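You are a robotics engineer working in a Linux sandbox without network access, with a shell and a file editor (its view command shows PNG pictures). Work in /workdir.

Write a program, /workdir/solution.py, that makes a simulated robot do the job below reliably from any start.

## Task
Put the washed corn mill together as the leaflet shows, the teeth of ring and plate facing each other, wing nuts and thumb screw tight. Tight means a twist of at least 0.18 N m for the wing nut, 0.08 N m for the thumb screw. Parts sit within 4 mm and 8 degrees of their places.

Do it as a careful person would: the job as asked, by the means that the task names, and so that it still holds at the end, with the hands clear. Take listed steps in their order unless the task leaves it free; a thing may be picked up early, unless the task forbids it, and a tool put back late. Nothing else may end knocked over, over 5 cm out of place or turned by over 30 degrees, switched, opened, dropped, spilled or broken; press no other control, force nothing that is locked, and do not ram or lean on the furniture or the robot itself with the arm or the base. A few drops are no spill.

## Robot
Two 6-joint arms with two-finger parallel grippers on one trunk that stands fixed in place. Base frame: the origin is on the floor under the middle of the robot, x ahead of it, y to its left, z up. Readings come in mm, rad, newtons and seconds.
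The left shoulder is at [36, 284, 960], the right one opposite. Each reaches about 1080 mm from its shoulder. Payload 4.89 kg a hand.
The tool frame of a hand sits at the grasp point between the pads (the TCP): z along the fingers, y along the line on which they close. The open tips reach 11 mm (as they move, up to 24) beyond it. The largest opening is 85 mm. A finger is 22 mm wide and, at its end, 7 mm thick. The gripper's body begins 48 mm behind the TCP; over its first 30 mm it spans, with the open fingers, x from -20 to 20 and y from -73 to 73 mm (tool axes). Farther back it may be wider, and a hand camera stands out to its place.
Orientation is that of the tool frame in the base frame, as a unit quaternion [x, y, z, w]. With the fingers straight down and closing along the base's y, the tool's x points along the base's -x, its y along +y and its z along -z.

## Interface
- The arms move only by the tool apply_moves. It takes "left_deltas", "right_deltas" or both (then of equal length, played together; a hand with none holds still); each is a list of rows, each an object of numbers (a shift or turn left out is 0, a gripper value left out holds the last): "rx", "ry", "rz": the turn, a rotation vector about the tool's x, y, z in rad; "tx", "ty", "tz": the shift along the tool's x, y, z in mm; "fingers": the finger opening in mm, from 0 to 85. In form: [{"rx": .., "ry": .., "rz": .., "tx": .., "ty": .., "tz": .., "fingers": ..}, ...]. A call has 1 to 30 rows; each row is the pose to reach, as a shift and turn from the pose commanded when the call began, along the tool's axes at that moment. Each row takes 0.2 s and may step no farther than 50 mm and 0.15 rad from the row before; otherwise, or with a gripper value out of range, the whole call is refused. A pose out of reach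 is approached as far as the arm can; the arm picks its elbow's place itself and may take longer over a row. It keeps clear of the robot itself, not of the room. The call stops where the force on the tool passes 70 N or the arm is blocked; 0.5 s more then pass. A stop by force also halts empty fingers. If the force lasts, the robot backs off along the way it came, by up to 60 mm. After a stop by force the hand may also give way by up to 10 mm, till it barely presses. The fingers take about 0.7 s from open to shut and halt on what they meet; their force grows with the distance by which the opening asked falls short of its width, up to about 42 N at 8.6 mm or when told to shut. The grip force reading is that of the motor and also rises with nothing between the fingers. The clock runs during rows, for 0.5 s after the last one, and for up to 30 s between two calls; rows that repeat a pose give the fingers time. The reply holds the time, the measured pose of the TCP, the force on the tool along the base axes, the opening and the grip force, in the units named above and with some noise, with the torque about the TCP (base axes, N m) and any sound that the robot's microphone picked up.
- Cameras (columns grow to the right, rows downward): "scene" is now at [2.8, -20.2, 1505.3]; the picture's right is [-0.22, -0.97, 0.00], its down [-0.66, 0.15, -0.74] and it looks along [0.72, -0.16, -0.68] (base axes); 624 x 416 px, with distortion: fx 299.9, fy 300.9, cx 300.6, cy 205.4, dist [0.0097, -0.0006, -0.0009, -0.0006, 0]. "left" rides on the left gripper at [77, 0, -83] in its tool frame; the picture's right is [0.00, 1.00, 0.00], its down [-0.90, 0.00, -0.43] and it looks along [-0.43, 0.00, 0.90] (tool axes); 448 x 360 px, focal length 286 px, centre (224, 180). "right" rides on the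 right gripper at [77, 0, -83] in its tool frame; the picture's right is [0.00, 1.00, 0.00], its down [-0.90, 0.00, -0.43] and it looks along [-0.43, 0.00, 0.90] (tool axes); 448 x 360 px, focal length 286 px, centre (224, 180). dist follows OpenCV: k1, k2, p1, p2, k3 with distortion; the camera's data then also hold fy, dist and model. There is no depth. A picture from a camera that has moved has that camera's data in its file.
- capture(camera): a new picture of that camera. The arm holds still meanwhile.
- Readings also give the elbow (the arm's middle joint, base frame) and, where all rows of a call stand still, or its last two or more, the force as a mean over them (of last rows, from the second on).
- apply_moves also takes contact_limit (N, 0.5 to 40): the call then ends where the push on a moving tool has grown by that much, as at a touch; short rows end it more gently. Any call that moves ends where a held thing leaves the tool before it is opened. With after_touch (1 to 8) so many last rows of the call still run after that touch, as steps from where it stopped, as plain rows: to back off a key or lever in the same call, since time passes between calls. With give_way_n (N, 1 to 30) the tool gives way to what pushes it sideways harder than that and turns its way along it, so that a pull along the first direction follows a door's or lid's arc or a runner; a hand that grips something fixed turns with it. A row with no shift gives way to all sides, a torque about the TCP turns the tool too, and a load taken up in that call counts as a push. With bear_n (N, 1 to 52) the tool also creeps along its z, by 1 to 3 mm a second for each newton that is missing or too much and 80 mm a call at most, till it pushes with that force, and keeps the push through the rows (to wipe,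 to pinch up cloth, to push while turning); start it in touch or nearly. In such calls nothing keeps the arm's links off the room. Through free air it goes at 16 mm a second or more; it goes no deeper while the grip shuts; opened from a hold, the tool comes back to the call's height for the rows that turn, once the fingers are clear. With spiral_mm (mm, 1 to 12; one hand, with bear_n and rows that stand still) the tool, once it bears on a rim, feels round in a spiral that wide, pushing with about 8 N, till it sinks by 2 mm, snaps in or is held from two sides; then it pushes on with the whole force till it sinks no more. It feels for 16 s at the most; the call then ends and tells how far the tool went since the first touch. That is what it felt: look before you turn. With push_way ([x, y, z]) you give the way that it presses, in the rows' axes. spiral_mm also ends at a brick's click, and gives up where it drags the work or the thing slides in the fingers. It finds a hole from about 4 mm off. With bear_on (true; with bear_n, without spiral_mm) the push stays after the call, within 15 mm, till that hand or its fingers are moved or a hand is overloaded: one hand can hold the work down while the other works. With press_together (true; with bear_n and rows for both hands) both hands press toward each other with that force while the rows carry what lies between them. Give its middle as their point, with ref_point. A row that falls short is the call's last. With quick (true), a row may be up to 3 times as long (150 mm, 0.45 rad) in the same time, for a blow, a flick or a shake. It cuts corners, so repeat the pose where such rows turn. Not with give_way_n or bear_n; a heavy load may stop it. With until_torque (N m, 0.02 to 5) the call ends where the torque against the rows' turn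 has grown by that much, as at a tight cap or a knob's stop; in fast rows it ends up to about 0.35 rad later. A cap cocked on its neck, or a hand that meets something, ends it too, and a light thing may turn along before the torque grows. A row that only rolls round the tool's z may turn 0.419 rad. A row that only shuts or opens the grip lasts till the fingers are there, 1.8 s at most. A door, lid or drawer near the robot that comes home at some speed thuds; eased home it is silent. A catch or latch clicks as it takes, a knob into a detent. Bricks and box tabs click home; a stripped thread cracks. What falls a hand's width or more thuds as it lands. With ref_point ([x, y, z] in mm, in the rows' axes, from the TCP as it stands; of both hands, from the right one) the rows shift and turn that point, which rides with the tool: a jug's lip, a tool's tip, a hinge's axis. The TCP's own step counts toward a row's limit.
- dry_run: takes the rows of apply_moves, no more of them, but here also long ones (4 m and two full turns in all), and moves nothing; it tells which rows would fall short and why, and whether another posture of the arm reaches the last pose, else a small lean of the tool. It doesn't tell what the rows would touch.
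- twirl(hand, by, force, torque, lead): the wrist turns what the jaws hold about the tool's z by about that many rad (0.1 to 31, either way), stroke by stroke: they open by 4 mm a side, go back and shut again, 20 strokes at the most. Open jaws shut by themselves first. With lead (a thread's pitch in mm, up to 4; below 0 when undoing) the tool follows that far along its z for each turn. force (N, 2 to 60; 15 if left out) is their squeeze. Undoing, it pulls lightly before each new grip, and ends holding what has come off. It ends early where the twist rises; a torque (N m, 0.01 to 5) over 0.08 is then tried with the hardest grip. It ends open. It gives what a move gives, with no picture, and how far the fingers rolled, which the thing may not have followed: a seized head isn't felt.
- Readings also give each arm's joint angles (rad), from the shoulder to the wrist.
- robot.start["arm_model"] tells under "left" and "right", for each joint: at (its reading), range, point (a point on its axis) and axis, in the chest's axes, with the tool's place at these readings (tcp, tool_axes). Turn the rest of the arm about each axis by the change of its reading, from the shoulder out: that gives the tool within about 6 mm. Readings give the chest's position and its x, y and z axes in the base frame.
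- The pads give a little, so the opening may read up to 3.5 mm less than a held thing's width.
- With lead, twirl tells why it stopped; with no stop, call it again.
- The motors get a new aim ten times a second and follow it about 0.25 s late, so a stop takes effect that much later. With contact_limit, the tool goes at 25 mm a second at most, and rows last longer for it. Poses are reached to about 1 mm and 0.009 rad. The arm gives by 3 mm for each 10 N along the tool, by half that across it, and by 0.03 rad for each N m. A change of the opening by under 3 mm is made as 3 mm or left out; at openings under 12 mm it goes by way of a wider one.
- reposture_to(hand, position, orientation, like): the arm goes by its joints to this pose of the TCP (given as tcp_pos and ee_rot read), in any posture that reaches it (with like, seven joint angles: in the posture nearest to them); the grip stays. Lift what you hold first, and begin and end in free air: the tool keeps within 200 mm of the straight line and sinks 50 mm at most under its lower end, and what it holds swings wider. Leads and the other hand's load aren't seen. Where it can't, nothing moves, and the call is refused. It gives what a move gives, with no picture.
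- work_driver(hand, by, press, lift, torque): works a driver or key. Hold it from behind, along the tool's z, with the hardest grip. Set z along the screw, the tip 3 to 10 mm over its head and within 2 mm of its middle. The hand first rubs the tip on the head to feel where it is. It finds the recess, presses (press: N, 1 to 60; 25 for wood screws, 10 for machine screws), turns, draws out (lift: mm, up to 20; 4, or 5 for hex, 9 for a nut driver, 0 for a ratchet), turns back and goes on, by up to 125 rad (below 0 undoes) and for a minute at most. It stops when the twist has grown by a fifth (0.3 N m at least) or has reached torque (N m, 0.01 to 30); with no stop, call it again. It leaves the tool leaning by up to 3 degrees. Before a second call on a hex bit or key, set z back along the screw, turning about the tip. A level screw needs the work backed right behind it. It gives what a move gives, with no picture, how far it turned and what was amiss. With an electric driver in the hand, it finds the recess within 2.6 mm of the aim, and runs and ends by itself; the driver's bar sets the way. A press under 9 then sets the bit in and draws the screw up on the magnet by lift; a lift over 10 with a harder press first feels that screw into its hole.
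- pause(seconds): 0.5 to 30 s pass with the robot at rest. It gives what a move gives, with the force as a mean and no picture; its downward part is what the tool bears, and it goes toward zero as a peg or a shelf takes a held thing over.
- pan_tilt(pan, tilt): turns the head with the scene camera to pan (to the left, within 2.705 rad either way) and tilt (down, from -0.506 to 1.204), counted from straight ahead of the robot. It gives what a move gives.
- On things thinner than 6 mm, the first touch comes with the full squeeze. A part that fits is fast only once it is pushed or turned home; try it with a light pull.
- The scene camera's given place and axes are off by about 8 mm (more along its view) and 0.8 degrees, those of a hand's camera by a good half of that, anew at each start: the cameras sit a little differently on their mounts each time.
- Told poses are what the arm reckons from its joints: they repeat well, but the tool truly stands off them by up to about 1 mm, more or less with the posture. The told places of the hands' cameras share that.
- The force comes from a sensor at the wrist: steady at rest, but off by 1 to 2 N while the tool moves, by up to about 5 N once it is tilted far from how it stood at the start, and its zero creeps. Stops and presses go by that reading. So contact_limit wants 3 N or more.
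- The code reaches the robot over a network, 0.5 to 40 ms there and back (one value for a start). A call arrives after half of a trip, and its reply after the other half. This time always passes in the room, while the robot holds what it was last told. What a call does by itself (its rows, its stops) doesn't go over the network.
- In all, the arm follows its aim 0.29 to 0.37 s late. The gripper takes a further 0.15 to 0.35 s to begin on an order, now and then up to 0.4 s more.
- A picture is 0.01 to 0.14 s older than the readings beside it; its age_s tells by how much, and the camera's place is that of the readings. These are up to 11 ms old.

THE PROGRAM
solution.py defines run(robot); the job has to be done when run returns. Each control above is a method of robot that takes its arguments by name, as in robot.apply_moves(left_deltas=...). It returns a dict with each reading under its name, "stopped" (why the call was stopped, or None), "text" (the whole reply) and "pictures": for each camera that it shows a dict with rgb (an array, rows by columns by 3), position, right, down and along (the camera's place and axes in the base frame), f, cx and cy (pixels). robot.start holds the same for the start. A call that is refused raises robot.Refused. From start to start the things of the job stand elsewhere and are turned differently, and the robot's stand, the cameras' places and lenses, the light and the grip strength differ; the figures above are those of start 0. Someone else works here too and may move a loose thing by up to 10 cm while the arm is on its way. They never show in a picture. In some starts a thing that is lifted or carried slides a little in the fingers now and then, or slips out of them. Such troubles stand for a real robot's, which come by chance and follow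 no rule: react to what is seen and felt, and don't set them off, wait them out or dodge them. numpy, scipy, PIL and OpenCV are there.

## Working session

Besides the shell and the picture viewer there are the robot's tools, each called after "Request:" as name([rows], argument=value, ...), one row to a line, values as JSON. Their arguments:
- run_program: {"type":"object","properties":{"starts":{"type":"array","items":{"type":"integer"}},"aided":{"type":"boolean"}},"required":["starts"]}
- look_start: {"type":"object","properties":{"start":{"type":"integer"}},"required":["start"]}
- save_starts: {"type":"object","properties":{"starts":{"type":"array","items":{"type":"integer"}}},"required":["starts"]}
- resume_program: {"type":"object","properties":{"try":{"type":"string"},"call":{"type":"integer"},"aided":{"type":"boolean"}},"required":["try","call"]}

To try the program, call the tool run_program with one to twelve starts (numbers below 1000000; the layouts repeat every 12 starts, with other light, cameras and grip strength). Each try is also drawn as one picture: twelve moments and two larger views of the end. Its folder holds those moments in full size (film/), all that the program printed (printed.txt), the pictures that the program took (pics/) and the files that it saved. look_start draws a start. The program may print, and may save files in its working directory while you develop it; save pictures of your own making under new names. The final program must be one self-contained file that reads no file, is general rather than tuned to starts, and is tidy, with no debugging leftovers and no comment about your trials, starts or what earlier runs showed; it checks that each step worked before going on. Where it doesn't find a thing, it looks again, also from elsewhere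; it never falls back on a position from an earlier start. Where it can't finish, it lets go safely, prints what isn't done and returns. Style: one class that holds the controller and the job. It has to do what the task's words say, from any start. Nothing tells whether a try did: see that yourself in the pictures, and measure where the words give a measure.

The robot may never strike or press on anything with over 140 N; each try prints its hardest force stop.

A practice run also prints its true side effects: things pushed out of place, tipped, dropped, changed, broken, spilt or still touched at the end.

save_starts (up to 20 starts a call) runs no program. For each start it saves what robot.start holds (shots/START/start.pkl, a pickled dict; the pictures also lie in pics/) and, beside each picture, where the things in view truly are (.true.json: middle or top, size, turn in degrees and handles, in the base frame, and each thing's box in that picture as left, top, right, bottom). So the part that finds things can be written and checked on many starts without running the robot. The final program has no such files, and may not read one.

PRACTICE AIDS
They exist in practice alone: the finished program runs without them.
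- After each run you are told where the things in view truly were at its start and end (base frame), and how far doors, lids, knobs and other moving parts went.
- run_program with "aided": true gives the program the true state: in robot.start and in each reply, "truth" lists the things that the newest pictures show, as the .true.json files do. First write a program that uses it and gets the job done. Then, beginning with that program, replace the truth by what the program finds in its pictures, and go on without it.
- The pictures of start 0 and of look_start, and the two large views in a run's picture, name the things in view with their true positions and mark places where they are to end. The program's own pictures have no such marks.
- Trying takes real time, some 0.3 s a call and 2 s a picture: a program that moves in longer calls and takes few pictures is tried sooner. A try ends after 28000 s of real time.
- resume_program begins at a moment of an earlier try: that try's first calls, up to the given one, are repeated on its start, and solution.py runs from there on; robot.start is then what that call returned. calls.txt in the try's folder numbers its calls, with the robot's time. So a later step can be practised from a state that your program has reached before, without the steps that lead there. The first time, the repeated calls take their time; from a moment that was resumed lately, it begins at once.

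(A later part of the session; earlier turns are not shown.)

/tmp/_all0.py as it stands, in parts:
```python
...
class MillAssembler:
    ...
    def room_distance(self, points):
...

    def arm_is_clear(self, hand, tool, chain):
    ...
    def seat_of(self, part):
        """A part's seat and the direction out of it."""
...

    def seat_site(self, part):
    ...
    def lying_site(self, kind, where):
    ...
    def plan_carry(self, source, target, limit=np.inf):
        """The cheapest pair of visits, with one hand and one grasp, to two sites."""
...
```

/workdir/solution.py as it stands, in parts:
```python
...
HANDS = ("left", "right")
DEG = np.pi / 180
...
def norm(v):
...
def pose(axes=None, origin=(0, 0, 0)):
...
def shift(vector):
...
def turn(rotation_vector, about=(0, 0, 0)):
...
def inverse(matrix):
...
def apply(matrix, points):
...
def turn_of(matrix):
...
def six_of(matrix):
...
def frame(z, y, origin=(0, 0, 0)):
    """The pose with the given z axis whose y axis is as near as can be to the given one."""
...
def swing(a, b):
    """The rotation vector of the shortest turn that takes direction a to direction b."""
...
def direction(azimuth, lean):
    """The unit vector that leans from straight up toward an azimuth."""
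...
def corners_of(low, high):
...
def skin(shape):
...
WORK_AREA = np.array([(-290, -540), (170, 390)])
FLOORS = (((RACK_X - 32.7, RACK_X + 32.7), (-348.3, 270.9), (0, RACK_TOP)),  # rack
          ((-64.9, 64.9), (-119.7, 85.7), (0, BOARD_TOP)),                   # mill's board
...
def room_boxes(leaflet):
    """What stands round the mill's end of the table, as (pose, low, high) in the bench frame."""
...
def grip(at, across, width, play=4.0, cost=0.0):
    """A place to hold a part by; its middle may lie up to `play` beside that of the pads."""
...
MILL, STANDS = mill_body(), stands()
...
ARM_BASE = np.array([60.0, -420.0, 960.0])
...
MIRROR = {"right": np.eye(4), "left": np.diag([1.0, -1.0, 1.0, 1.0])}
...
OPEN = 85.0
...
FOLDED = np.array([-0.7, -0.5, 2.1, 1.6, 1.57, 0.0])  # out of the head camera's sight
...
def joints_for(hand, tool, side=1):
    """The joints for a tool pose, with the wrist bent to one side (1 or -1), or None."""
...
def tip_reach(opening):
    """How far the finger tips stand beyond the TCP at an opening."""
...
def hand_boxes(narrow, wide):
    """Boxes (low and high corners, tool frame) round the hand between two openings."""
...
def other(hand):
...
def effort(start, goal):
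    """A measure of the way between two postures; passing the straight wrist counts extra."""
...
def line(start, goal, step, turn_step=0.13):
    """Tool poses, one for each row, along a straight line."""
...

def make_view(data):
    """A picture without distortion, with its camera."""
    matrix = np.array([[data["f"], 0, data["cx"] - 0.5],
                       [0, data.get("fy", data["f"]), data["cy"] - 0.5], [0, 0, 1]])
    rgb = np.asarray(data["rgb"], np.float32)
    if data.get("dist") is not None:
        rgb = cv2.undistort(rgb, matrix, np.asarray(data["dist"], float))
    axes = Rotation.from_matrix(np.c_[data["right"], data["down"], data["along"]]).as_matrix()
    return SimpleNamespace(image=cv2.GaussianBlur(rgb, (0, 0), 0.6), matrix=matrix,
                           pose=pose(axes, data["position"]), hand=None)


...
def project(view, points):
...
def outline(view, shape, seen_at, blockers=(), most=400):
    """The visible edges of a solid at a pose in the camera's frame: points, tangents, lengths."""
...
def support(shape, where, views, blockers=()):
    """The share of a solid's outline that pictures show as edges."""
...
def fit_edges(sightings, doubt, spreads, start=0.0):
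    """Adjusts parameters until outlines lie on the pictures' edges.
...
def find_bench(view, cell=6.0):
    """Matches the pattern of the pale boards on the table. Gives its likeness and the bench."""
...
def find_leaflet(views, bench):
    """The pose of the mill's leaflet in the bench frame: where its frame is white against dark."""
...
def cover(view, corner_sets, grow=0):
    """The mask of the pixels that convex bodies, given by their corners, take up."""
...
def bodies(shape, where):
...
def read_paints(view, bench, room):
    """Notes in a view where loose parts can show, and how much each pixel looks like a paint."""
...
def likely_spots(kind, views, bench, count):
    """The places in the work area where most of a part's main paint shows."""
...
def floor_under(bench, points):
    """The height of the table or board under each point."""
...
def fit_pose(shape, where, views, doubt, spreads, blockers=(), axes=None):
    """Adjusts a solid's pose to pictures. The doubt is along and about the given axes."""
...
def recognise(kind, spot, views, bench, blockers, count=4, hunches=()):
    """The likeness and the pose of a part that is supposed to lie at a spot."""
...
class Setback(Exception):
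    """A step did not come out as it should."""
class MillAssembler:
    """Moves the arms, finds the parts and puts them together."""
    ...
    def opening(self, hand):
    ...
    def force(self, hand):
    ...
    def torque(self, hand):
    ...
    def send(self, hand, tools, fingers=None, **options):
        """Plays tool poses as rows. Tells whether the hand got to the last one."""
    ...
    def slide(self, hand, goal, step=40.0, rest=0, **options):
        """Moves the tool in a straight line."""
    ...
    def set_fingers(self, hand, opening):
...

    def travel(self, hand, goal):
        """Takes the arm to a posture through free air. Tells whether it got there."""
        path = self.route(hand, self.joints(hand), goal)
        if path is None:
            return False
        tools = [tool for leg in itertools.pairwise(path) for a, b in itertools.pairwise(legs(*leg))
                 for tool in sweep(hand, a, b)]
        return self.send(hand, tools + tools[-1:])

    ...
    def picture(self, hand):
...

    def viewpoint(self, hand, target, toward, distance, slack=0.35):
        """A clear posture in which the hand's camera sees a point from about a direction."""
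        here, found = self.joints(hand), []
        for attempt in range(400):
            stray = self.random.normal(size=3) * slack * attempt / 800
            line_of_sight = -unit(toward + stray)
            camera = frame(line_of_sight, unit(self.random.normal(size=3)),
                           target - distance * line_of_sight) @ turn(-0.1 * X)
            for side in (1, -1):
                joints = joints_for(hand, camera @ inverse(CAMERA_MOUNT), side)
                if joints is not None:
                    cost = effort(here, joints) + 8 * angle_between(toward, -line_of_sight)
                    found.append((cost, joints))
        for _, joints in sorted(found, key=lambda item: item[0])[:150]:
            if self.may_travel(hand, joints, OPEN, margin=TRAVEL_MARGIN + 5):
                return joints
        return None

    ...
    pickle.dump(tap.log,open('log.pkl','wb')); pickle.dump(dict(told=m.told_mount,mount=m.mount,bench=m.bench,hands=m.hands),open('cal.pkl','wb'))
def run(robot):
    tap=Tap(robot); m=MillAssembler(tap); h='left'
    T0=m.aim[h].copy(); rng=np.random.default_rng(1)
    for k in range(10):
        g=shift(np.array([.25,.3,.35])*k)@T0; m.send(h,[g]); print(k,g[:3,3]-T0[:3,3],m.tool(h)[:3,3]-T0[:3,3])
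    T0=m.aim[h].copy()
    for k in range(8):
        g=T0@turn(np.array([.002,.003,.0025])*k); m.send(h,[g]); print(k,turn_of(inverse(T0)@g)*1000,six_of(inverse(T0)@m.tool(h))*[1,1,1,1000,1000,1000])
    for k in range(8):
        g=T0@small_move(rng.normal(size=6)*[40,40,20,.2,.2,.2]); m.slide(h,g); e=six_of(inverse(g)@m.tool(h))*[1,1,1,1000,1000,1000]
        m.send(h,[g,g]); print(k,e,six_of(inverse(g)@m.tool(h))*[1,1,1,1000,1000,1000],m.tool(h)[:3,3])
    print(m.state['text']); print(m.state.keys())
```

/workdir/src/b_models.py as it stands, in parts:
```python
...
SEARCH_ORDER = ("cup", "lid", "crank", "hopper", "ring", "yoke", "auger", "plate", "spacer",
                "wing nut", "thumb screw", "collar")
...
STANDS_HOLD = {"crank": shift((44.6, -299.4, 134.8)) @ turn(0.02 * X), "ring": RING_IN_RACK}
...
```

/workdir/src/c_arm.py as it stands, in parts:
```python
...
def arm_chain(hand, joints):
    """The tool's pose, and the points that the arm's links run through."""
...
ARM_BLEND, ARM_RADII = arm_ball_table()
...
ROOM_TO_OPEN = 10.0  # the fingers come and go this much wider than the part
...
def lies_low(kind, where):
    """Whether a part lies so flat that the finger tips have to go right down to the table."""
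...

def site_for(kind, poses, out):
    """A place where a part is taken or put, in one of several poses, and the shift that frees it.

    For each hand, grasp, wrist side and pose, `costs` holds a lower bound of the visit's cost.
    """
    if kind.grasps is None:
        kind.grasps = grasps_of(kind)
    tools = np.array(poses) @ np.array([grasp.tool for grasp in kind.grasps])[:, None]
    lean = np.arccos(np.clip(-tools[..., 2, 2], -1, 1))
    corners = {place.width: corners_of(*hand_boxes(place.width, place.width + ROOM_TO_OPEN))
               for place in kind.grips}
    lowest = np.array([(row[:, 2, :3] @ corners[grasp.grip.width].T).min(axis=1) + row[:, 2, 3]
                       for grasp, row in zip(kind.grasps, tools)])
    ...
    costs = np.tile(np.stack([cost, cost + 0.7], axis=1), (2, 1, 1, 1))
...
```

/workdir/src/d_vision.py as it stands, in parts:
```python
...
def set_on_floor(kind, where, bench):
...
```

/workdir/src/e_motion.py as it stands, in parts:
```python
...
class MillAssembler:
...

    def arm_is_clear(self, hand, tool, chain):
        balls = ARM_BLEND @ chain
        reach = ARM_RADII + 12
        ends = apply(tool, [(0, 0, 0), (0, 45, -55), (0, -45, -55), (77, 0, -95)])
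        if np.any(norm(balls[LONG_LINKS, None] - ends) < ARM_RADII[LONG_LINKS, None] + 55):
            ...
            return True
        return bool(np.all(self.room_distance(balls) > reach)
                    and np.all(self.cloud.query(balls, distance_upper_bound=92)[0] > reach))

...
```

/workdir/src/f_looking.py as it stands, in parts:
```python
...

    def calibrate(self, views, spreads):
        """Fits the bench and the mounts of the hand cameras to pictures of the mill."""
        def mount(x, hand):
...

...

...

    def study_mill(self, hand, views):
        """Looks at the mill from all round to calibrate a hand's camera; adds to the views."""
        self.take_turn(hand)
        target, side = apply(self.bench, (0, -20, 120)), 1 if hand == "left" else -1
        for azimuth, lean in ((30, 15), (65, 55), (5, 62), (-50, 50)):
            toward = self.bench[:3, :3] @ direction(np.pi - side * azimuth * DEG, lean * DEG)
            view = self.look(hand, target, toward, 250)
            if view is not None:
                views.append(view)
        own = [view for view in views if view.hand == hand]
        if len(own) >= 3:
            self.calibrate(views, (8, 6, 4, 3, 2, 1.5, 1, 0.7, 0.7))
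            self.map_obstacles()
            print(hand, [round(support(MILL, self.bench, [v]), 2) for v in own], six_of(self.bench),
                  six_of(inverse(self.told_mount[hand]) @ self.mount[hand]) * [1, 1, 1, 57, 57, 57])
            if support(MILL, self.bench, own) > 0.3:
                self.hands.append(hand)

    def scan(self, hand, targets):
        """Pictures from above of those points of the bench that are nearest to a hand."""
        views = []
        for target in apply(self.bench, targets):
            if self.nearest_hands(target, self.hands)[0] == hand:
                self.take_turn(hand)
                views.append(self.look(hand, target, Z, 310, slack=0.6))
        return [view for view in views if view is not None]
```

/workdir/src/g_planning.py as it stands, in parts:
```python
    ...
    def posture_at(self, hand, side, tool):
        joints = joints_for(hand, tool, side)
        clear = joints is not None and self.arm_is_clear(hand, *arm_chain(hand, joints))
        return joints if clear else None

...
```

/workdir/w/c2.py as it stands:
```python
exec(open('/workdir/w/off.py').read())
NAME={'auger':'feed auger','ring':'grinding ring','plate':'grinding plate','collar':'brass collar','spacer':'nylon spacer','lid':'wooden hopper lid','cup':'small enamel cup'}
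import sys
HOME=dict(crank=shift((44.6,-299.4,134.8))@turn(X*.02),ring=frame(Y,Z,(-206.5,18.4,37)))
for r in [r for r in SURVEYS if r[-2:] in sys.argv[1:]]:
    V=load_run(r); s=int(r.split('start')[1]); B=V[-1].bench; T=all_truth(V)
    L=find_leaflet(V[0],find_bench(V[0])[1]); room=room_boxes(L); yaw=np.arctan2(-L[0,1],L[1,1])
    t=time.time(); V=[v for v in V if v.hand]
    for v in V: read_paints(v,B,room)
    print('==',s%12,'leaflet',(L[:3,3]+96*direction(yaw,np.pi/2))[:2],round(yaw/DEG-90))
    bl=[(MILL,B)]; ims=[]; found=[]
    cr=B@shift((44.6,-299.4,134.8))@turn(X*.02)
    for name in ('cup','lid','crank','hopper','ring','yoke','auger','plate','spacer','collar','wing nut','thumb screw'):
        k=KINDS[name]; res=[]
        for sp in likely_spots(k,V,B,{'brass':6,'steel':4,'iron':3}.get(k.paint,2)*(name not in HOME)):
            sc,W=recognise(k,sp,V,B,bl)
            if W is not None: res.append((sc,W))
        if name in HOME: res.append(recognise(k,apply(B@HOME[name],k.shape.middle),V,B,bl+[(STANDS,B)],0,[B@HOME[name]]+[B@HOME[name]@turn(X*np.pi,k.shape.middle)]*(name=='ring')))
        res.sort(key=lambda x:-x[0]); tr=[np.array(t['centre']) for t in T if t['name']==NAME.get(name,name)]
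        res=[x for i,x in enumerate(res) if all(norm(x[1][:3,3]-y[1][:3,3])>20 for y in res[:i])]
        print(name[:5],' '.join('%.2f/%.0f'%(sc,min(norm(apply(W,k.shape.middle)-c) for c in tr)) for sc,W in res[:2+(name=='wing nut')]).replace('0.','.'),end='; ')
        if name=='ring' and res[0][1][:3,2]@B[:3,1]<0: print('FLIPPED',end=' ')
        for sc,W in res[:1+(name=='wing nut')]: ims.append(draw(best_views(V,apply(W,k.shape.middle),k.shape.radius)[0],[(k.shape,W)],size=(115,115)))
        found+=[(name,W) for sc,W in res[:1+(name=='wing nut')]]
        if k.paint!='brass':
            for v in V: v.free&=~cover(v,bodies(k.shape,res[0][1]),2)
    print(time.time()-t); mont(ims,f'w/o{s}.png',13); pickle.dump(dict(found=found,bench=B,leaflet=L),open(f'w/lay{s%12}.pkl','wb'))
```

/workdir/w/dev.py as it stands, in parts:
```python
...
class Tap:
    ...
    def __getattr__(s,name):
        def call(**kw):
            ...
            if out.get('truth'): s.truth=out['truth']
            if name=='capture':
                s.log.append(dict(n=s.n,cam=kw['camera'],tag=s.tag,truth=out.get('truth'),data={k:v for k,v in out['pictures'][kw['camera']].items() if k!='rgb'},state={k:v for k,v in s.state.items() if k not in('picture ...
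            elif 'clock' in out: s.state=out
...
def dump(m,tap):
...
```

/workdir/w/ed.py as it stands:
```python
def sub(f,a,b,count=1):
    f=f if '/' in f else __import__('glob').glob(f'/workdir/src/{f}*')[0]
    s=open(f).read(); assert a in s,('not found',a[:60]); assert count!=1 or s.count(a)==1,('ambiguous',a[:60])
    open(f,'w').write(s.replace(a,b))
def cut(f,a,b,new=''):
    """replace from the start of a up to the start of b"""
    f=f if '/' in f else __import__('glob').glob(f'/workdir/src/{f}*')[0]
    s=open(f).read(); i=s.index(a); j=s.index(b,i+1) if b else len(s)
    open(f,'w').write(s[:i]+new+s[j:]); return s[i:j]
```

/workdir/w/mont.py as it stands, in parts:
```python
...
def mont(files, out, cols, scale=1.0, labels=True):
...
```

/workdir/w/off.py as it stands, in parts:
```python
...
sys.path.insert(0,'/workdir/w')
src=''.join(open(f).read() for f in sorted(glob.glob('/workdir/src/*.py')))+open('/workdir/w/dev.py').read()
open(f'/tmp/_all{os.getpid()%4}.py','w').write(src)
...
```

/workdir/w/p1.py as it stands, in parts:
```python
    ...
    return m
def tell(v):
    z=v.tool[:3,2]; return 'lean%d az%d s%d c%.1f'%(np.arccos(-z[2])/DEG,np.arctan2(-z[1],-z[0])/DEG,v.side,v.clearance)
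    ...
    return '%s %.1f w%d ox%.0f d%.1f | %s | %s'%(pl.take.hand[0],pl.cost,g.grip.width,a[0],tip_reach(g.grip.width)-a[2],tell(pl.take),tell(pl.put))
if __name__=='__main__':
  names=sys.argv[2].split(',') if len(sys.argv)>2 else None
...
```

```bash
cd /workdir && python - <<'E'
import sys; sys.path.insert(0,'w')
from ed import *
sub('e_','def arm_is_clear(self, hand, tool, chain):','def arm_is_clear(self, hand, tool, chain, margin=12.0):')
sub('e_','        reach = ARM_RADII + 12\n','')
sub('e_','''np.all(self.room_distance(balls) > reach)
                    and np.all(self.cloud.query(balls, distance_upper_bound=92)[0] > reach))''','''np.all(self.room_distance(balls) > ARM_RADII + 12)
                    and np.all(self.cloud.query(balls, distance_upper_bound=92)[0] > ARM_RADII + margin))''')
sub('g_','self.arm_is_clear(hand, *arm_chain(hand, joints))','self.arm_is_clear(hand, *arm_chain(hand, joints), margin=2)')
E
export OMP_NUM_THREADS=1; (timeout 500 python w/p1.py 0,2,3,4,5,6 auge,plat,coll,yoke,wing,spac,thum > w/o1.txt 2>&1 & timeout 500 python w/p1.py 7,8,9,10,11 auge,plat,coll,yoke,wing,spac,thum > w/o2.txt 2>&1; wait); cat w/o1.txt w/o2.txt | sort -k2,2 -s
```

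```text
0 auger l 1.8 w14 ox0 d11.0 | lean0 az-89 s1 c5.1 | lean15 az179 s1 c3.0 1s
2 auger r 1.7 w14 ox0 d11.0 | lean0 az-91 s1 c6.0 | lean15 az179 s1 c3.0 0s
3 auger NONE 0s
4 auger l 2.1 w14 ox0 d11.0 | lean15 az40 s1 c6.0 | lean0 az134 s1 c3.0 0s
5 auger l 1.9 w14 ox0 d11.0 | lean0 az89 s1 c4.7 | lean15 az179 s1 c3.0 0s
6 auger l 2.4 w14 ox0 d7.0 | lean6 az-1 s1 c4.5 | lean15 az-179 s1 c3.0 0s
7 auger l 1.7 w14 ox0 d11.0 | lean3 az-90 s1 c6.0 | lean15 az179 s1 c3.0 1s
8 auger l 1.7 w14 ox0 d11.0 | lean0 az-90 s1 c5.6 | lean15 az179 s1 c3.0 0s
9 auger r 2.0 w14 ox0 d11.0 | lean0 az88 s1 c4.2 | lean15 az179 s1 c3.0 0s
10 auger r 1.8 w14 ox0 d11.0 | lean15 az160 s1 c6.0 | lean15 az-179 s1 c3.0 0s
11 auger NONE 0s
0 colla l 3.2 w21 ox-7 d7.0 | lean1 az100 s1 c3.5 | lean15 az179 s1 c3.8 2s
2 colla r 3.0 w21 ox7 d7.0 | lean1 az-166 s1 c3.9 | lean0 az89 s1 c3.8 1s
3 colla r 3.0 w21 ox7 d7.0 | lean1 az118 s1 c4.0 | lean0 az89 s1 c3.8 1s
4 colla l 3.0 w21 ox-7 d7.0 | lean1 az169 s1 c3.7 | lean0 az134 s1 c3.8 1s
5 colla r 3.1 w21 ox7 d7.0 | lean0 az-16 s1 c3.8 | lean15 az179 s1 c3.8 1s
6 colla l 3.1 w21 ox7 d7.0 | lean0 az22 s1 c3.9 | lean15 az-179 s1 c3.8 1s
7 colla r 3.1 w21 ox7 d7.0 | lean0 az-127 s1 c3.9 | lean15 az179 s1 c3.8 1s
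8 colla l 6.3 w21 ox7 d2.5 | lean15 az2 s1 c2.4 | lean15 az179 s1 c3.8 7s
9 colla r 3.1 w21 ox-7 d7.0 | lean0 az-16 s1 c3.9 | lean15 az179 s1 c3.8 1s
10 colla r 3.1 w21 ox-7 d7.0 | lean1 az79 s1 c3.8 | lean0 az90 s1 c3.8 1s
11 colla r 6.9 w21 ox-7 d2.5 | lean21 az-102 s1 c2.2 | lean24 az125 s1 c3.2 10s
0 plate NONE 3s
2 plate r 3.9 w24 ox-8 d11.0 | lean61 az-132 s1 c6.0 | lean20 az89 s1 c5.0 0s
3 plate l 2.5 w24 ox8 d11.0 | lean21 az6 s1 c6.0 | lean24 az125 s1 c5.0 1s
4 plate l 4.2 w24 ox-8 d11.0 | lean65 az-41 s1 c6.0 | lean20 az134 s1 c5.0 0s
5 plate NONE 1s
6 plate l 4.4 w24 ox-8 d7.0 | lean49 az134 s1 c6.0 | lean40 az90 s1 c5.0 0s
7 plate l 4.5 w24 ox8 d7.0 | lean50 az-179 s1 c6.0 | lean40 az89 s1 c5.0 1s
8 plate NONE 2s
9 plate r 3.2 w24 ox8 d7.0 | lean31 az163 s1 c6.0 | lean17 az145 s1 c5.0 1s
10 plate NONE 2s
11 plate NONE 1s
0 space NONE 5s
2 space r 4.0 w27 ox-8 d7.0 | lean10 az-160 s1 c3.3 | lean9 az-90 s1 c2.3 3s
3 space r 4.9 w27 ox8 d4.5 | lean15 az-164 s1 c2.4 | lean0 az89 s1 c3.1 4s
4 space l 3.0 w27 ox8 d7.0 | lean1 az68 s1 c6.0 | lean0 az134 s1 c3.1 1s
5 space NONE 12s
6 space r 4.5 w27 ox8 d7.0 | lean9 az-106 s1 c2.2 | lean9 az-89 s1 c2.3 3s
7 space r 3.0 w27 ox8 d7.0 | lean3 az100 s1 c6.0 | lean0 az89 s1 c3.1 1s
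8 space NONE 10s
9 space r 3.5 w27 ox8 d7.0 | lean10 az-108 s1 c6.0 | lean10 az89 s1 c2.3 2s
10 space r 3.0 w27 ox8 d7.0 | lean0 az-176 s1 c6.0 | lean0 az90 s1 c3.1 1s
11 space r 3.0 w27 ox-8 d7.0 | lean0 az-101 s1 c6.0 | lean0 az89 s1 c3.1 1s
0 thumb r 9.1 w23 ox0 d4.5 | lean0 az34 s1 c1.8 | lean99 az-135 s-1 c3.9 1s
2 thumb r 9.4 w23 ox-5 d2.5 | lean11 az-44 s1 c2.6 | lean89 az-165 s1 c3.9 1s
3 thumb r 7.5 w23 ox-9 d4.5 | lean66 az-139 s1 c2.4 | lean39 az179 s1 c5.0 1s
4 thumb l 6.9 w23 ox-9 d4.5 | lean59 az-141 s1 c2.4 | lean40 az-135 s1 c5.0 1s
5 thumb r 9.7 w23 ox-9 d2.5 | lean59 az-62 s1 c1.5 | lean49 az179 s1 c5.0 3s
6 thumb r 7.6 w23 ox-9 d4.5 | lean51 az-151 s1 c1.9 | lean49 az-179 s1 c4.3 1s
7 thumb l 6.4 w23 ox-9 d4.5 | lean54 az108 s1 c2.9 | lean40 az179 s1 c5.0 3s
8 thumb r 8.3 w23 ox-9 d4.5 | lean44 az104 s1 c1.2 | lean59 az-105 s1 c3.9 1s
9 thumb r 7.6 w23 ox9 d4.5 | lean40 az-142 s1 c1.7 | lean59 az-90 s1 c3.9 1s
10 thumb r 7.7 w23 ox-9 d4.5 | lean40 az4 s1 c1.6 | lean59 az-104 s1 c3.9 1s
11 thumb r 7.7 w23 ox-9 d4.5 | lean40 az-35 s1 c1.6 | lean59 az-105 s1 c3.9 1s
0 wing  NONE 3s
0 wing  r 10.8 w34 ox-8 d2.5 | lean7 az-94 s1 c0.8 | lean80 az179 s1 c4.0 3s
2 wing  NONE 4s
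2 wing  NONE 1s
3 wing  r 7.4 w34 ox-8 d7.0 | lean72 az137 s1 c2.9 | lean19 az-165 s1 c2.8 3s
3 wing  NONE 2s
4 wing  l 6.1 w34 ox-8 d4.5 | lean56 az-141 s1 c3.7 | lean40 az89 s1 c6.0 1s
4 wing  NONE 8s
5 wing  l 6.3 w34 ox-8 d7.0 | lean69 az179 s1 c3.9 | lean19 az-165 s1 c2.8 2s
5 wing  r 11.0 w34 ox0 d2.5 | lean0 az-46 s1 c0.8 | lean89 az179 s-1 c6.0 2s
6 wing  NONE 1s
6 wing  r 5.8 w34 ox0 d4.5 | lean8 az-46 s1 c3.2 | lean79 az-179 s1 c6.0 1s
7 wing  NONE 3s
7 wing  NONE 2s
8 wing  NONE 3s
8 wing  l 5.0 w34 ox-8 d7.0 | lean58 az-175 s1 c3.1 | lean29 az179 s1 c6.0 2s
9 wing  NONE 1s
9 wing  NONE 4s
10 wing  NONE 6s
10 wing  r 5.3 w34 ox-8 d7.0 | lean49 az42 s1 c2.2 | lean39 az-179 s1 c6.0 2s
11 wing  NONE 5s
11 wing  NONE 2s
0 yoke l 1.4 w21 ox-2 d11.0 | lean9 az-37 s1 c6.0 | lean10 az89 s1 c6.0 0s
2 yoke r 0.9 w21 ox0 d11.0 | lean0 az166 s1 c6.0 | lean0 az4 s1 c6.0 0s
3 yoke r 1.9 w21 ox-2 d11.0 | lean0 az-144 s1 c6.0 | lean0 az73 s1 c6.0 0s
4 yoke l 0.9 w21 ox0 d11.0 | lean0 az-68 s1 c6.0 | lean0 az162 s1 c6.0 0s
5 yoke l 1.3 w21 ox-2 d11.0 | lean9 az-121 s1 c6.0 | lean9 az89 s1 c6.0 0s
6 yoke l 1.3 w21 ox-2 d11.0 | lean10 az-96 s1 c6.0 | lean10 az90 s1 c6.0 0s
7 yoke l 9.7 w21 ox-2 d2.5 | lean10 az120 s1 c1.2 | lean10 az179 s1 c2.8 2s
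8 yoke NONE 0s
9 yoke r 1.1 w21 ox-2 d11.0 | lean10 az-101 s1 c6.0 | lean9 az-90 s1 c6.0 0s
10 yoke r 1.1 w21 ox2 d11.0 | lean10 az-155 s1 c6.0 | lean9 az-89 s1 c6.0 0s
11 yoke NONE 0s
```

```bash
cd /workdir && python - <<'E'
import sys; sys.path.insert(0,'w')
from ed import *
sub('e_','def viewpoint(self, hand, target, toward, distance, slack=0.35):','def viewpoint(self, hand, target, toward, distance, slack, size):')
sub('e_','''sees a point from about a direction."""''','''sees a point from about a direction. Farther
        from the point than the size, nothing stands in the line of sight."""''')
sub('e_','''            for side in (1, -1):
                joints = joints_for(hand, camera''','''            between = target - np.arange(size + 20, distance, 10)[:, None] * line_of_sight
            if np.any(self.cloud.query(between, distance_upper_bound=16)[0] < 16):
                continue
            for side in (1, -1):
                joints = joints_for(hand, camera''')
sub('e_','''    def travel(self, hand, goal):
        """Takes the arm to a posture through free air. Tells whether it got there."""
''','''    def travel(self, hand, goal):
        """Takes the arm to a posture through free air. Tells whether it got there."""
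''')
open('src/f_looking.py','w').write('''
    def look(self, hand, target, toward, distance, slack=0.35, size=999.0):
        """A picture of a point from about a direction, or None if the hand cannot get there."""
        joints = self.viewpoint(hand, target, toward, distance, slack, size)
        if joints is None:
            return None
        self.take_turn(hand)
        if not self.travel(hand, joints):
            return None
        if self.opening(hand) < OPEN - 5:
            self.set_fingers(hand, OPEN)
        return self.picture(hand)

    def nearest_hands(self, point, hands):
        return sorted(hands, key=lambda hand: norm(apply(MIRROR[hand], ARM_BASE) - point))

    def take_turn(self, hand):
        """Folds the other arm away so that this one has the table to itself."""
        if effort(self.joints(other(hand)), FOLDED) > 0.2 and not self.travel(other(hand), FOLDED):
            raise Setback(f"the {other(hand)} arm cannot get out of the way")

    def placed(self, without=None):
        """The solids on the bench with their poses."""
        return [(MILL, self.bench), (STANDS, self.bench)] + [
            (part.kind.shape, part.pose) for part in self.parts
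            if part is not without and part.pose is not None]

    def map_obstacles(self, without=None):
        self.cloud = cKDTree(np.vstack([apply(where, skin(shape))
                                        for shape, where in self.placed(without)]))

    def find_mill(self):
        """Finds the bench with the head camera and confirms it with a hand camera."""
        for hand in HANDS:
            self.travel(hand, FOLDED)
            self.set_fingers(hand, OPEN)
        pan = self.state["head pan, tilt"][0]
        for glance in (0, 0.5, -0.5, 1.0, -1.0):
            self.state = self.robot.pan_tilt(pan=pan + glance, tilt=0.7)
            scene = make_view(self.robot.capture(camera="scene")["pictures"]["scene"])
            likeness, self.bench = find_bench(scene)
            print("scene", likeness, six_of(self.bench))  #DBG
            if likeness < 0.25:
                continue
            self.room = room_boxes(find_leaflet([scene], self.bench))
            self.map_obstacles()
            target = apply(self.bench, (-110, 0, 0))
            hand = self.nearest_hands(target, HANDS)[0]
            view = self.look(hand, target, self.bench[:3, :3] @ direction(2.6, 0.3), 430)
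            if view is not None:
                likeness, self.bench = find_bench(view)
                print("hand", likeness, six_of(self.bench))  #DBG
                if likeness > 0.25:
                    self.map_obstacles()
                    return view
            self.travel(hand, FOLDED)
        raise Setback("the mill is nowhere to be seen")

'''+cut('f_','    def calibrate','    def study_mill')+'''    def study_mill(self, hand, views):
        """Looks at the mill from all round to calibrate a hand's camera; adds to the views."""
        target, side = apply(self.bench, (0, -20, 120)), 1 if hand == "left" else -1
        for azimuth, lean in ((30, 15), (65, 55), (5, 62), (-50, 50)):
            toward = self.bench[:3, :3] @ direction(np.pi - side * azimuth * DEG, lean * DEG)
            view = self.look(hand, target, toward, 250)
            if view is not None:
                views.append(view)
        own = [view for view in views if view.hand == hand]
        if len(own) >= 3:
            self.calibrate(views, (8, 6, 4, 3, 2, 1.5, 1, 0.7, 0.7))
            self.map_obstacles()
            print(hand, np.array([support(MILL, self.bench, [v]) for v in own]), six_of(self.bench), six_of(inverse(self.told_mount[hand]) @ self.mount[hand]) * [1, 1, 1, 57, 57, 57])  #DBG
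            if support(MILL, self.bench, own) > 0.3:
                self.hands.append(hand)

    def scan(self, targets, toward=Z):
        """Pictures from above of points of the bench, each by the nearest hand."""
        views = []
        for hand in sorted(self.hands, key=lambda hand: -effort(self.joints(hand), FOLDED)):
            views += [self.look(hand, target, toward, 310, slack=0.6)
                      for target in apply(self.bench, targets)
                      if self.nearest_hands(target, self.hands)[0] == hand]
        return [view for view in views if view is not None]

    def get_bearings(self):
        views = [self.find_mill()]
        for hand in self.nearest_hands(self.bench[:3, 3], HANDS):
            self.study_mill(hand, views)
        if not self.hands:
            raise Setback("no hand camera shows the mill clearly")
        self.room = room_boxes(find_leaflet(views, self.bench))
        self.find_in(views + self.scan(SCAN_POINTS))

    def sort_out(self, views, without=None):
        """Prepares views for a search by masking what is known."""
        for view in views:
            read_paints(view, self.bench, self.room)
            view.free &= ~cover(view, [body for item in self.placed(without)[2:]
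                                       for body in bodies(*item)], 2)

    def find_in(self, views):
        """Looks in pictures for all parts whose place is not known."""
        self.sort_out(views)
        missing = [part for part in self.parts if part.pose is None]
        for part in sorted(missing, key=lambda part: SEARCH_ORDER.index(part.kind.name)):
            kind, found = part.kind, [(0.0, None)]
            if kind.name in STANDS_HOLD:
                where = self.bench @ STANDS_HOLD[kind.name]
                found = [recognise(kind, apply(where, kind.shape.middle), views, self.bench,
                                   self.placed()[:2], 0, [where])]
            if found[0][0] < LIKE_ENOUGH:
                count = {"brass": 5, "steel": 4}.get(kind.paint, 3)
                found += [recognise(kind, spot, views, self.bench, self.placed()[:1])
                          for spot in likely_spots(kind, views, self.bench, count)]
            score, where = max(found, key=lambda item: item[0])
            print("found", kind.name, np.array([f[0] for f in found]), err(self, kind, where))  #DBG
            if score > LIKE_ENOUGH:
                part.pose = where
                for view in views:
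                    view.free &= ~cover(view, bodies(kind.shape, where), 2)

    def search(self, part, near):
        """Scans the bench for a part, outward from a point, then again from other sides."""
        near = apply(inverse(self.bench), near) * (1, 1, 0)
        targets = [near] + sorted(SCAN_POINTS, key=lambda point: norm(point - near))
        for toward in (Z, direction(2.0, 0.6), direction(-2.0, 0.6)):
            for first in range(0, len(targets), 2):
                self.find_in(self.scan(targets[first:first + 2], self.bench[:3, :3] @ toward))
                if part.pose is not None:
                    return
        raise Setback(f"the {part.kind.name} is nowhere to be seen")

    def close_views(self, part):
        """Two near pictures of a part from different sides."""
        kind, middle = part.kind, apply(part.pose, part.kind.shape.middle)
        axis = part.pose[:3, 2] if abs(part.pose[2, 2]) < 0.9 else self.bench[:3, 0]
        azimuth = np.arctan2(axis[1], axis[0]) + np.pi / 2 * (not kind.teeth or abs(part.pose[2, 2]) > 0.9)
        views = []
        for toward in (direction(azimuth + half, 0.7 if kind.teeth else 0.5) for half in (0, np.pi)):
            for hand in self.nearest_hands(middle, self.hands):
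                view = self.look(hand, middle, toward, 235, slack=1.2, size=kind.shape.radius)
                if view is not None:
                    views.append(view)
                    break
        return views

    def neighbours(self, part, point, reach=90):
        return [(shape, where) for shape, where in self.placed(part)
                if norm(apply(where, shape.middle) - point) < shape.radius + reach]

    def examine(self, part):
        """Measures a loose part's pose from close by, and searches for it if it is gone."""
        kind, spot = part.kind, self.bench[:3, 3]
        for _ in range(4):
            if part.pose is None:
                self.search(part, spot)
            spot = apply(part.pose, kind.shape.middle)
            self.map_obstacles()
            views = self.close_views(part)
            self.sort_out(views, part)
            hunches = [part.pose, turn(np.pi * Z, spot) @ part.pose]
            score, where = recognise(kind, spot, views, self.bench, self.neighbours(part, spot), 3, hunches)
            print("examined", kind.name, len(views), round(score, 2), err(self, kind, where))  #DBG
            part.pose = where if score > LIKE_ENOUGH else None
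            if part.pose is None:
                self.find_in(views)
            elif norm(apply(where, kind.shape.middle) - spot) < 25:
                grounded = set_on_floor(kind, where, self.bench)
                part.pose = grounded if grounded[2, 3] > where[2, 3] - 2 else where
                return
        raise Setback(f"the {kind.name} cannot be made out")
''')
sub('b_','FLOORS = (','''SCAN_POINTS = np.array([(-180, -90, 0), (-180, -270, 0), (-180, -450, 0), (50, -430, 0), (50, -220, 0),
                        (-180, 90, 0), (-180, 270, 0), (50, 300, 0), (50, 130, 0)], float)
FLOORS = (''')
sub('d_','def make_view','LIKE_ENOUGH = 0.17\n\n\ndef make_view')
open('src/h_handling.py','w').write('''
    # ------------------------------------------------------------------------------- handling

    def follow(self, hand, waypoints, step=20.0, **options):
        tools = [tool for a, b in itertools.pairwise([self.aim[hand]] + waypoints)
                 for tool in line(a, b, step)]
        return self.send(hand, tools, **options)

    def go_to(self, visit, tool):
        self.take_turn(visit.hand)
        if not self.travel(visit.hand, joints_for(visit.hand, tool, visit.side)):
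            raise Setback("the arm did not get through")

    def take(self, part, visit):
        """Picks a part up. Gives its pose in the tool frame."""
        hand, kind, width = visit.hand, part.kind, visit.grasp.grip.width
        self.map_obstacles()
        self.set_fingers(hand, width + ROOM_TO_OPEN)
        self.go_to(visit, visit.empty[-1])
        way = [tool for a, b in itertools.pairwise([visit.tool] + visit.empty) for tool in line(a, b, 15)]
        near = [tool for tool in way if norm((tool - visit.tool)[:3, 3]) < 40]
        self.follow(hand, way[:len(near) - 2:-1])
        view = self.picture(hand)
        blockers = self.neighbours(part, visit.tool[:3, 3])
        seen = fit_pose(kind.shape, part.pose, [view], (1.2, 1.2, 0.3, 0.003, 0.003, 0.5 / kind.shape.radius),
                        (4, 3, 2, 1.2, 0.8), blockers)
        shown = support(kind.shape, seen, [view], blockers)
        correction = seen @ inverse(part.pose)
        print("  pre-grasp", round(shown, 2), (seen - part.pose)[:3, 3], turn_of(correction) / DEG)  #DBG
        show(view, [(kind.shape, seen)], blockers)  #DBG
        tool = correction @ visit.tool
        if lies_low(kind, seen):
            tips = apply(tool, corners_of(*hand_boxes(width, width)))
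            tool = shift(-min((tips[:, 2] - floor_under(self.bench, tips)).min() - 0.6, 3) * Z) @ tool
        self.follow(hand, [correction @ there for there in near[-2::-1]] + [tool], contact_limit=12)
        print("  at grasp", six_of(inverse(tool) @ self.tool(hand)), self.force(hand))  #DBG
        self.set_fingers(hand, 0)
        print("  closed", width, self.opening(hand), self.state[hand + "_gripper_force"], self.force(hand))  #DBG
        held = inverse(self.tool(hand)) @ seen
        self.load[hand] = apply(held, kind.coarse)
        self.map_obstacles(part)
        self.follow(hand, [correction @ visit.loaded[0]] + visit.loaded[1:], step=12)
        print("  lifted", self.opening(hand), self.force(hand), self.torque(hand))  #DBG
        return held

    def in_hand(self, kind, held, view):
        """A held part's pose in the tool frame as a picture shows it, and how well it does."""
        where = fit_pose(kind.shape, view.tool @ held, [view], (1.5, 1.0, 1.5, 0.02, 0.05, 0.03),
                         (6, 4, 3, 2, 1.2, 0.8), axes=view.tool[:3, :3])
        return inverse(view.tool) @ where, support(kind.shape, where, [view])

    def drift(self, view, blockers):
        """The shift between where the mill is reckoned to be and where a near picture shows it."""
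        fixed = [(MILL, self.bench)] + [(part.kind.shape, part.pose) for part in self.parts if part.fitted]

        def place(x, where):
            return inverse(view.pose) @ shift(x) @ where

        sightings = [(view, shape, partial(place, where=where),
                      blockers + [item for item in fixed if item[1] is not where]) for shape, where in fixed]
        return shift(fit_edges(sightings, (0.8, 0.8, 0.8), (3, 2, 1.2, 0.8)))

    def line_up(self, part, hand, held, goal):
        """Looks at a held part before its goal. Gives the tool pose that puts it there, and the
        part's pose in the tool frame."""
        view = self.picture(hand)
        before = held  #DBG
        held, shown = self.in_hand(part.kind, held, view)
        drift = self.drift(view, [(part.kind.shape, view.tool @ held)])
        print("  in hand", round(shown, 2), (held - before)[:3, 3], turn_of(held @ inverse(before)) / DEG, "drift", drift[:3, 3], err(self, part.kind, view.tool @ held))  #DBG
        show(view, [(part.kind.shape, view.tool @ held), (MILL, drift @ self.bench)] + [(p.kind.shape, drift @ p.pose) for p in self.parts if p.fitted], True)  #DBG
        return nearest_alike(part, drift @ goal, view.tool @ held) @ inverse(held), held

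    def put(self, part, visit, held):
        """Carries a held part to its seat and pushes it home."""
        hand, (seat, out) = visit.hand, self.seat_of(part)
        self.go_to(visit, visit.loaded[-1])
        self.follow(hand, visit.loaded[-2::-1])
        tool, held = self.line_up(part, hand, held, seat)
        if part.clear > part.guided + 15:
            self.follow(hand, [shift(gap * out) @ tool for gap in (part.clear, part.guided + 8)], contact_limit=6)
            tool, held = self.line_up(part, hand, held, seat)
        self.slide(hand, shift((part.guided + 4) * out) @ tool)
        print("  before", (self.tool(hand) - tool)[:3, 3], self.force(hand), "plan diff", six_of(inverse(visit.tool) @ tool))  #DBG
        self.follow(hand, [shift(-3 * out) @ tool], step=2.5, contact_limit=6)
        print("  pushed", (self.tool(hand) - tool)[:3, 3], self.force(hand))  #DBG
        return tool, held

    def let_go(self, part, visit, held):
        hand = visit.hand
        part.pose = self.tool(hand) @ held
        self.set_fingers(hand, visit.grasp.grip.width + ROOM_TO_OPEN)
        self.load[hand] = None
        self.map_obstacles()
        offset = self.aim[hand] @ inverse(visit.tool)
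        self.follow(hand, [offset @ visit.empty[0], visit.empty[1]], step=12)

    def inspect(self, part):
        views = self.close_views(part)
        blockers = self.neighbours(part, part.pose[:3, 3])
        for view in views:
            view.pose = inverse(self.drift(view, [(part.kind.shape, part.pose)])) @ view.pose
        lean = 1.5 / part.kind.shape.radius
        part.pose = fit_pose(part.kind.shape, part.pose, views, (2, 2, 2, lean, lean, lean), (3, 2, 1.2, 0.8), blockers)
        seat = self.seat_of(part)[0]
        print("  inspect", round(support(part.kind.shape, part.pose, views, blockers), 2), (part.pose - seat)[:3, 3] @ self.bench[:3, :3], turn_of(part.pose @ inverse(nearest_alike(part, seat, part.pose))) / DEG, err(self, part.kind, part.pose))  #DBG
        for view in views:  #DBG
            show(view, [(part.kind.shape, part.pose)], blockers)  #DBG

    def fit(self, part):
        self.examine(part)
        self.map_obstacles(part)
        plan = self.plan_carry(self.lying_site(part.kind, part.pose), self.seat_site(part))
        print("  plan", tellp(plan))  #DBG
        if plan is None:
            raise Setback("no plan")
        held = self.take(part, plan.take)
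        tool, held = self.put(part, plan.put, held)
        self.let_go(part, plan.put, held)
        self.inspect(part)
        part.fitted = True
''')
sub('c_','def site_for','''def nearest_alike(part, goal, where):
    """Of the poses that are as good as the goal, the one that is least turned from a given one."""
    goal = max((goal @ twin for twin in part.kind.twins), key=lambda option: option[:3, 2] @ where[:3, 2])
    if part.kind.round or part.tight:
        return pose((turn(swing(where[:3, 2], goal[:3, 2])) @ where)[:3, :3], goal[:3, 3])
    return goal


def site_for''')
s=open('w/dev.py').read()
s=s.replace("            if name=='capture':\n","            if name=='capture':\n")
s+='''
NAME={'auger':'feed auger','ring':'grinding ring','plate':'grinding plate','collar':'brass collar','spacer':'nylon spacer','lid':'wooden hopper lid','cup':'small enamel cup'}
def err(m,kind,W):
    if W is None: return ''
    c=apply(W,kind.shape.middle); s='at %s up %s'%(apply(inverse(m.bench),c).round(1),W[2,:3].round(2))
    tr=[np.array(t['centre']) for t in m.robot.truth or [] if t['name']==NAME.get(kind.name,kind.name)]
    return s+(' err %s'%min((c-t for t in tr),key=norm).round(1) if tr else '')
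def tell(v):
    z=v.tool[:3,2]; return 'lean%d az%d s%d c%.1f'%(np.arccos(-z[2])/DEG,np.arctan2(-z[1],-z[0])/DEG,v.side,v.clearance)
def tellp(pl):
    if pl is None: return 'NONE'
    g=pl.take.grasp; a=apply(g.held,g.grip.at)
    return '%s %.1f w%d ox%.0f d%.1f | %s | %s'%(pl.take.hand[0],pl.cost,g.grip.width,a[0],tip_reach(g.grip.width)-a[2],tell(pl.take),tell(pl.put))
TAP=[]; SHOWN=[0]
def show(v,items,blockers=()):
    im=cv2.resize((255*(v.image[...,::-1]/255.)**0.7).astype(np.uint8),None,fx=2,fy=2,interpolation=cv2.INTER_CUBIC)
    for i,(sh,T) in enumerate(items):
        bl=[x for j,x in enumerate(items) if j!=i] if blockers is True else blockers
        for p in (outline(v,sh,inverse(v.pose)@T,bl,most=300).pixels+0.5)*2-0.5: cv2.circle(im,tuple((p*16).astype(int)),10,(0,255,0) if i==0 else (255,0,255),-1,cv2.LINE_AA,4)
    c=np.clip((project(v,apply(items[0][1],items[0][0].middle))*2).astype(int),(200,200),(696,520))
    SHOWN[0]+=1; cv2.imwrite('v%03d_%d_%d.jpg'%(SHOWN[0],*c),im)
def checkpoint(m,**extra):
    n=m.robot.n; print('== checkpoint',n,'clock',m.state['clock'],'cpu %.0f'%time.process_time(),'pic',SHOWN[0])
    pickle.dump(dict(told=m.told_mount,mount=m.mount,bench=m.bench,hands=m.hands,room=m.room,aim=m.aim,load=m.load,extra=extra,
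        parts=[{k:v for k,v in vars(p).items() if k in('pose','fitted')} for p in m.parts]),open(f'ck{n}.pkl','wb'))
def restore(m,f):
    d=pickle.loads(f); m.told_mount,m.mount,m.bench,m.hands,m.room,m.aim,m.load=[d[k] for k in('told','mount','bench','hands','room','aim','load')]
    for p,q in zip(m.parts,d['parts']): vars(p).update(q)
    m.map_obstacles(); return d['extra']
CK=None
def begin(robot):
    tap=Tap(robot)
    if CK is not None:
        d=dict(f=1,cx=1,cy=1,rgb=np.zeros((4,4,3)),right=X,down=Y,along=Z,position=X)
        tap.start=dict(robot.start,pictures=dict(left=d,right=d))
        if 'clock' not in tap.start: tap.start=dict(tap.pause(seconds=0.5),pictures=dict(left=d,right=d))
        tap.n+=CKN
    m=MillAssembler(tap); m.extra=restore(m,CK) if CK is not None else None
    return m
'''
open('w/dev.py','w').write(s)
cut('w/p1.py','def tell(v)',"if __name__")
open('w/t4.py','w').write('''
def run(robot):
    m=begin(robot)
    try:
        if CK is None: m.get_bearings(); checkpoint(m)
        for p in m.parts[:5]:
            if not p.fitted: m.fit(p); checkpoint(m)
    except Exception: traceback.print_exc()
''')
open('w/build.py','w').write('''import sys,glob
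# build.py driver [run call]
s=''.join(open(f).read() for f in sorted(glob.glob('/workdir/src/*.py')))+open('/workdir/w/dev.py').read()
if len(sys.argv)>2:
    d=glob.glob(f'/workdir/runs/{sys.argv[2]}*')[0]; s+='CK=%r\\nCKN=%s\\n'%(open(f'{d}/ck{sys.argv[3]}.pkl','rb').read(),sys.argv[3])
open('/workdir/solution.py','w').write(s+open(f'/workdir/w/{sys.argv[1]}.py').read())
''')
open('w/sv.py','w').write('''import sys,glob,cv2,os
sys.path.insert(0,'/workdir/w'); from mont import mont
# sv.py run first last [half-size|full] [cols]
d=glob.glob(f'/workdir/runs/{sys.argv[1]}*')[0]; ims=[]; h=sys.argv[3] if len(sys.argv)>3 else '200'; cols=int(sys.argv[4]) if len(sys.argv)>4 else 4
ids=[i for a in sys.argv[2].split(',') for i in range(int(a.split('-')[0]),int(a.split('-')[-1])+1)]
for i in ids:
    for f in glob.glob(d+'/v%03d_*.jpg'%i):
        im=cv2.imread(f); x,y=map(int,os.path.basename(f)[:-4].split('_')[1:])
        if h!='full': H=int(h); im=im[max(y-H,0):y+H,max(x-H,0):x+H]
        w=1280//cols; im=cv2.resize(im,(w,w*im.shape[0]//im.shape[1]),interpolation=cv2.INTER_AREA); cv2.putText(im,str(i),(3,14),0,0.5,(0,255,255)); ims.append(im)
mont(ims,'/workdir/w/a.png',cols)
''')
E
python w/build.py t4 && python -c "import solution"
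```

```text
Traceback (most recent call last):
  File "<stdin>", line 75, in <module>
  File "/workdir/w/ed.py", line 8, in cut
    s=open(f).read(); i=s.index(a); j=s.index(b,i+1) if b else len(s)
                        ~~~~~~~^^^
ValueError: substring not found
python3.13: can't open file '/workdir/w/build.py': [Errno 2] No such file or directory
```

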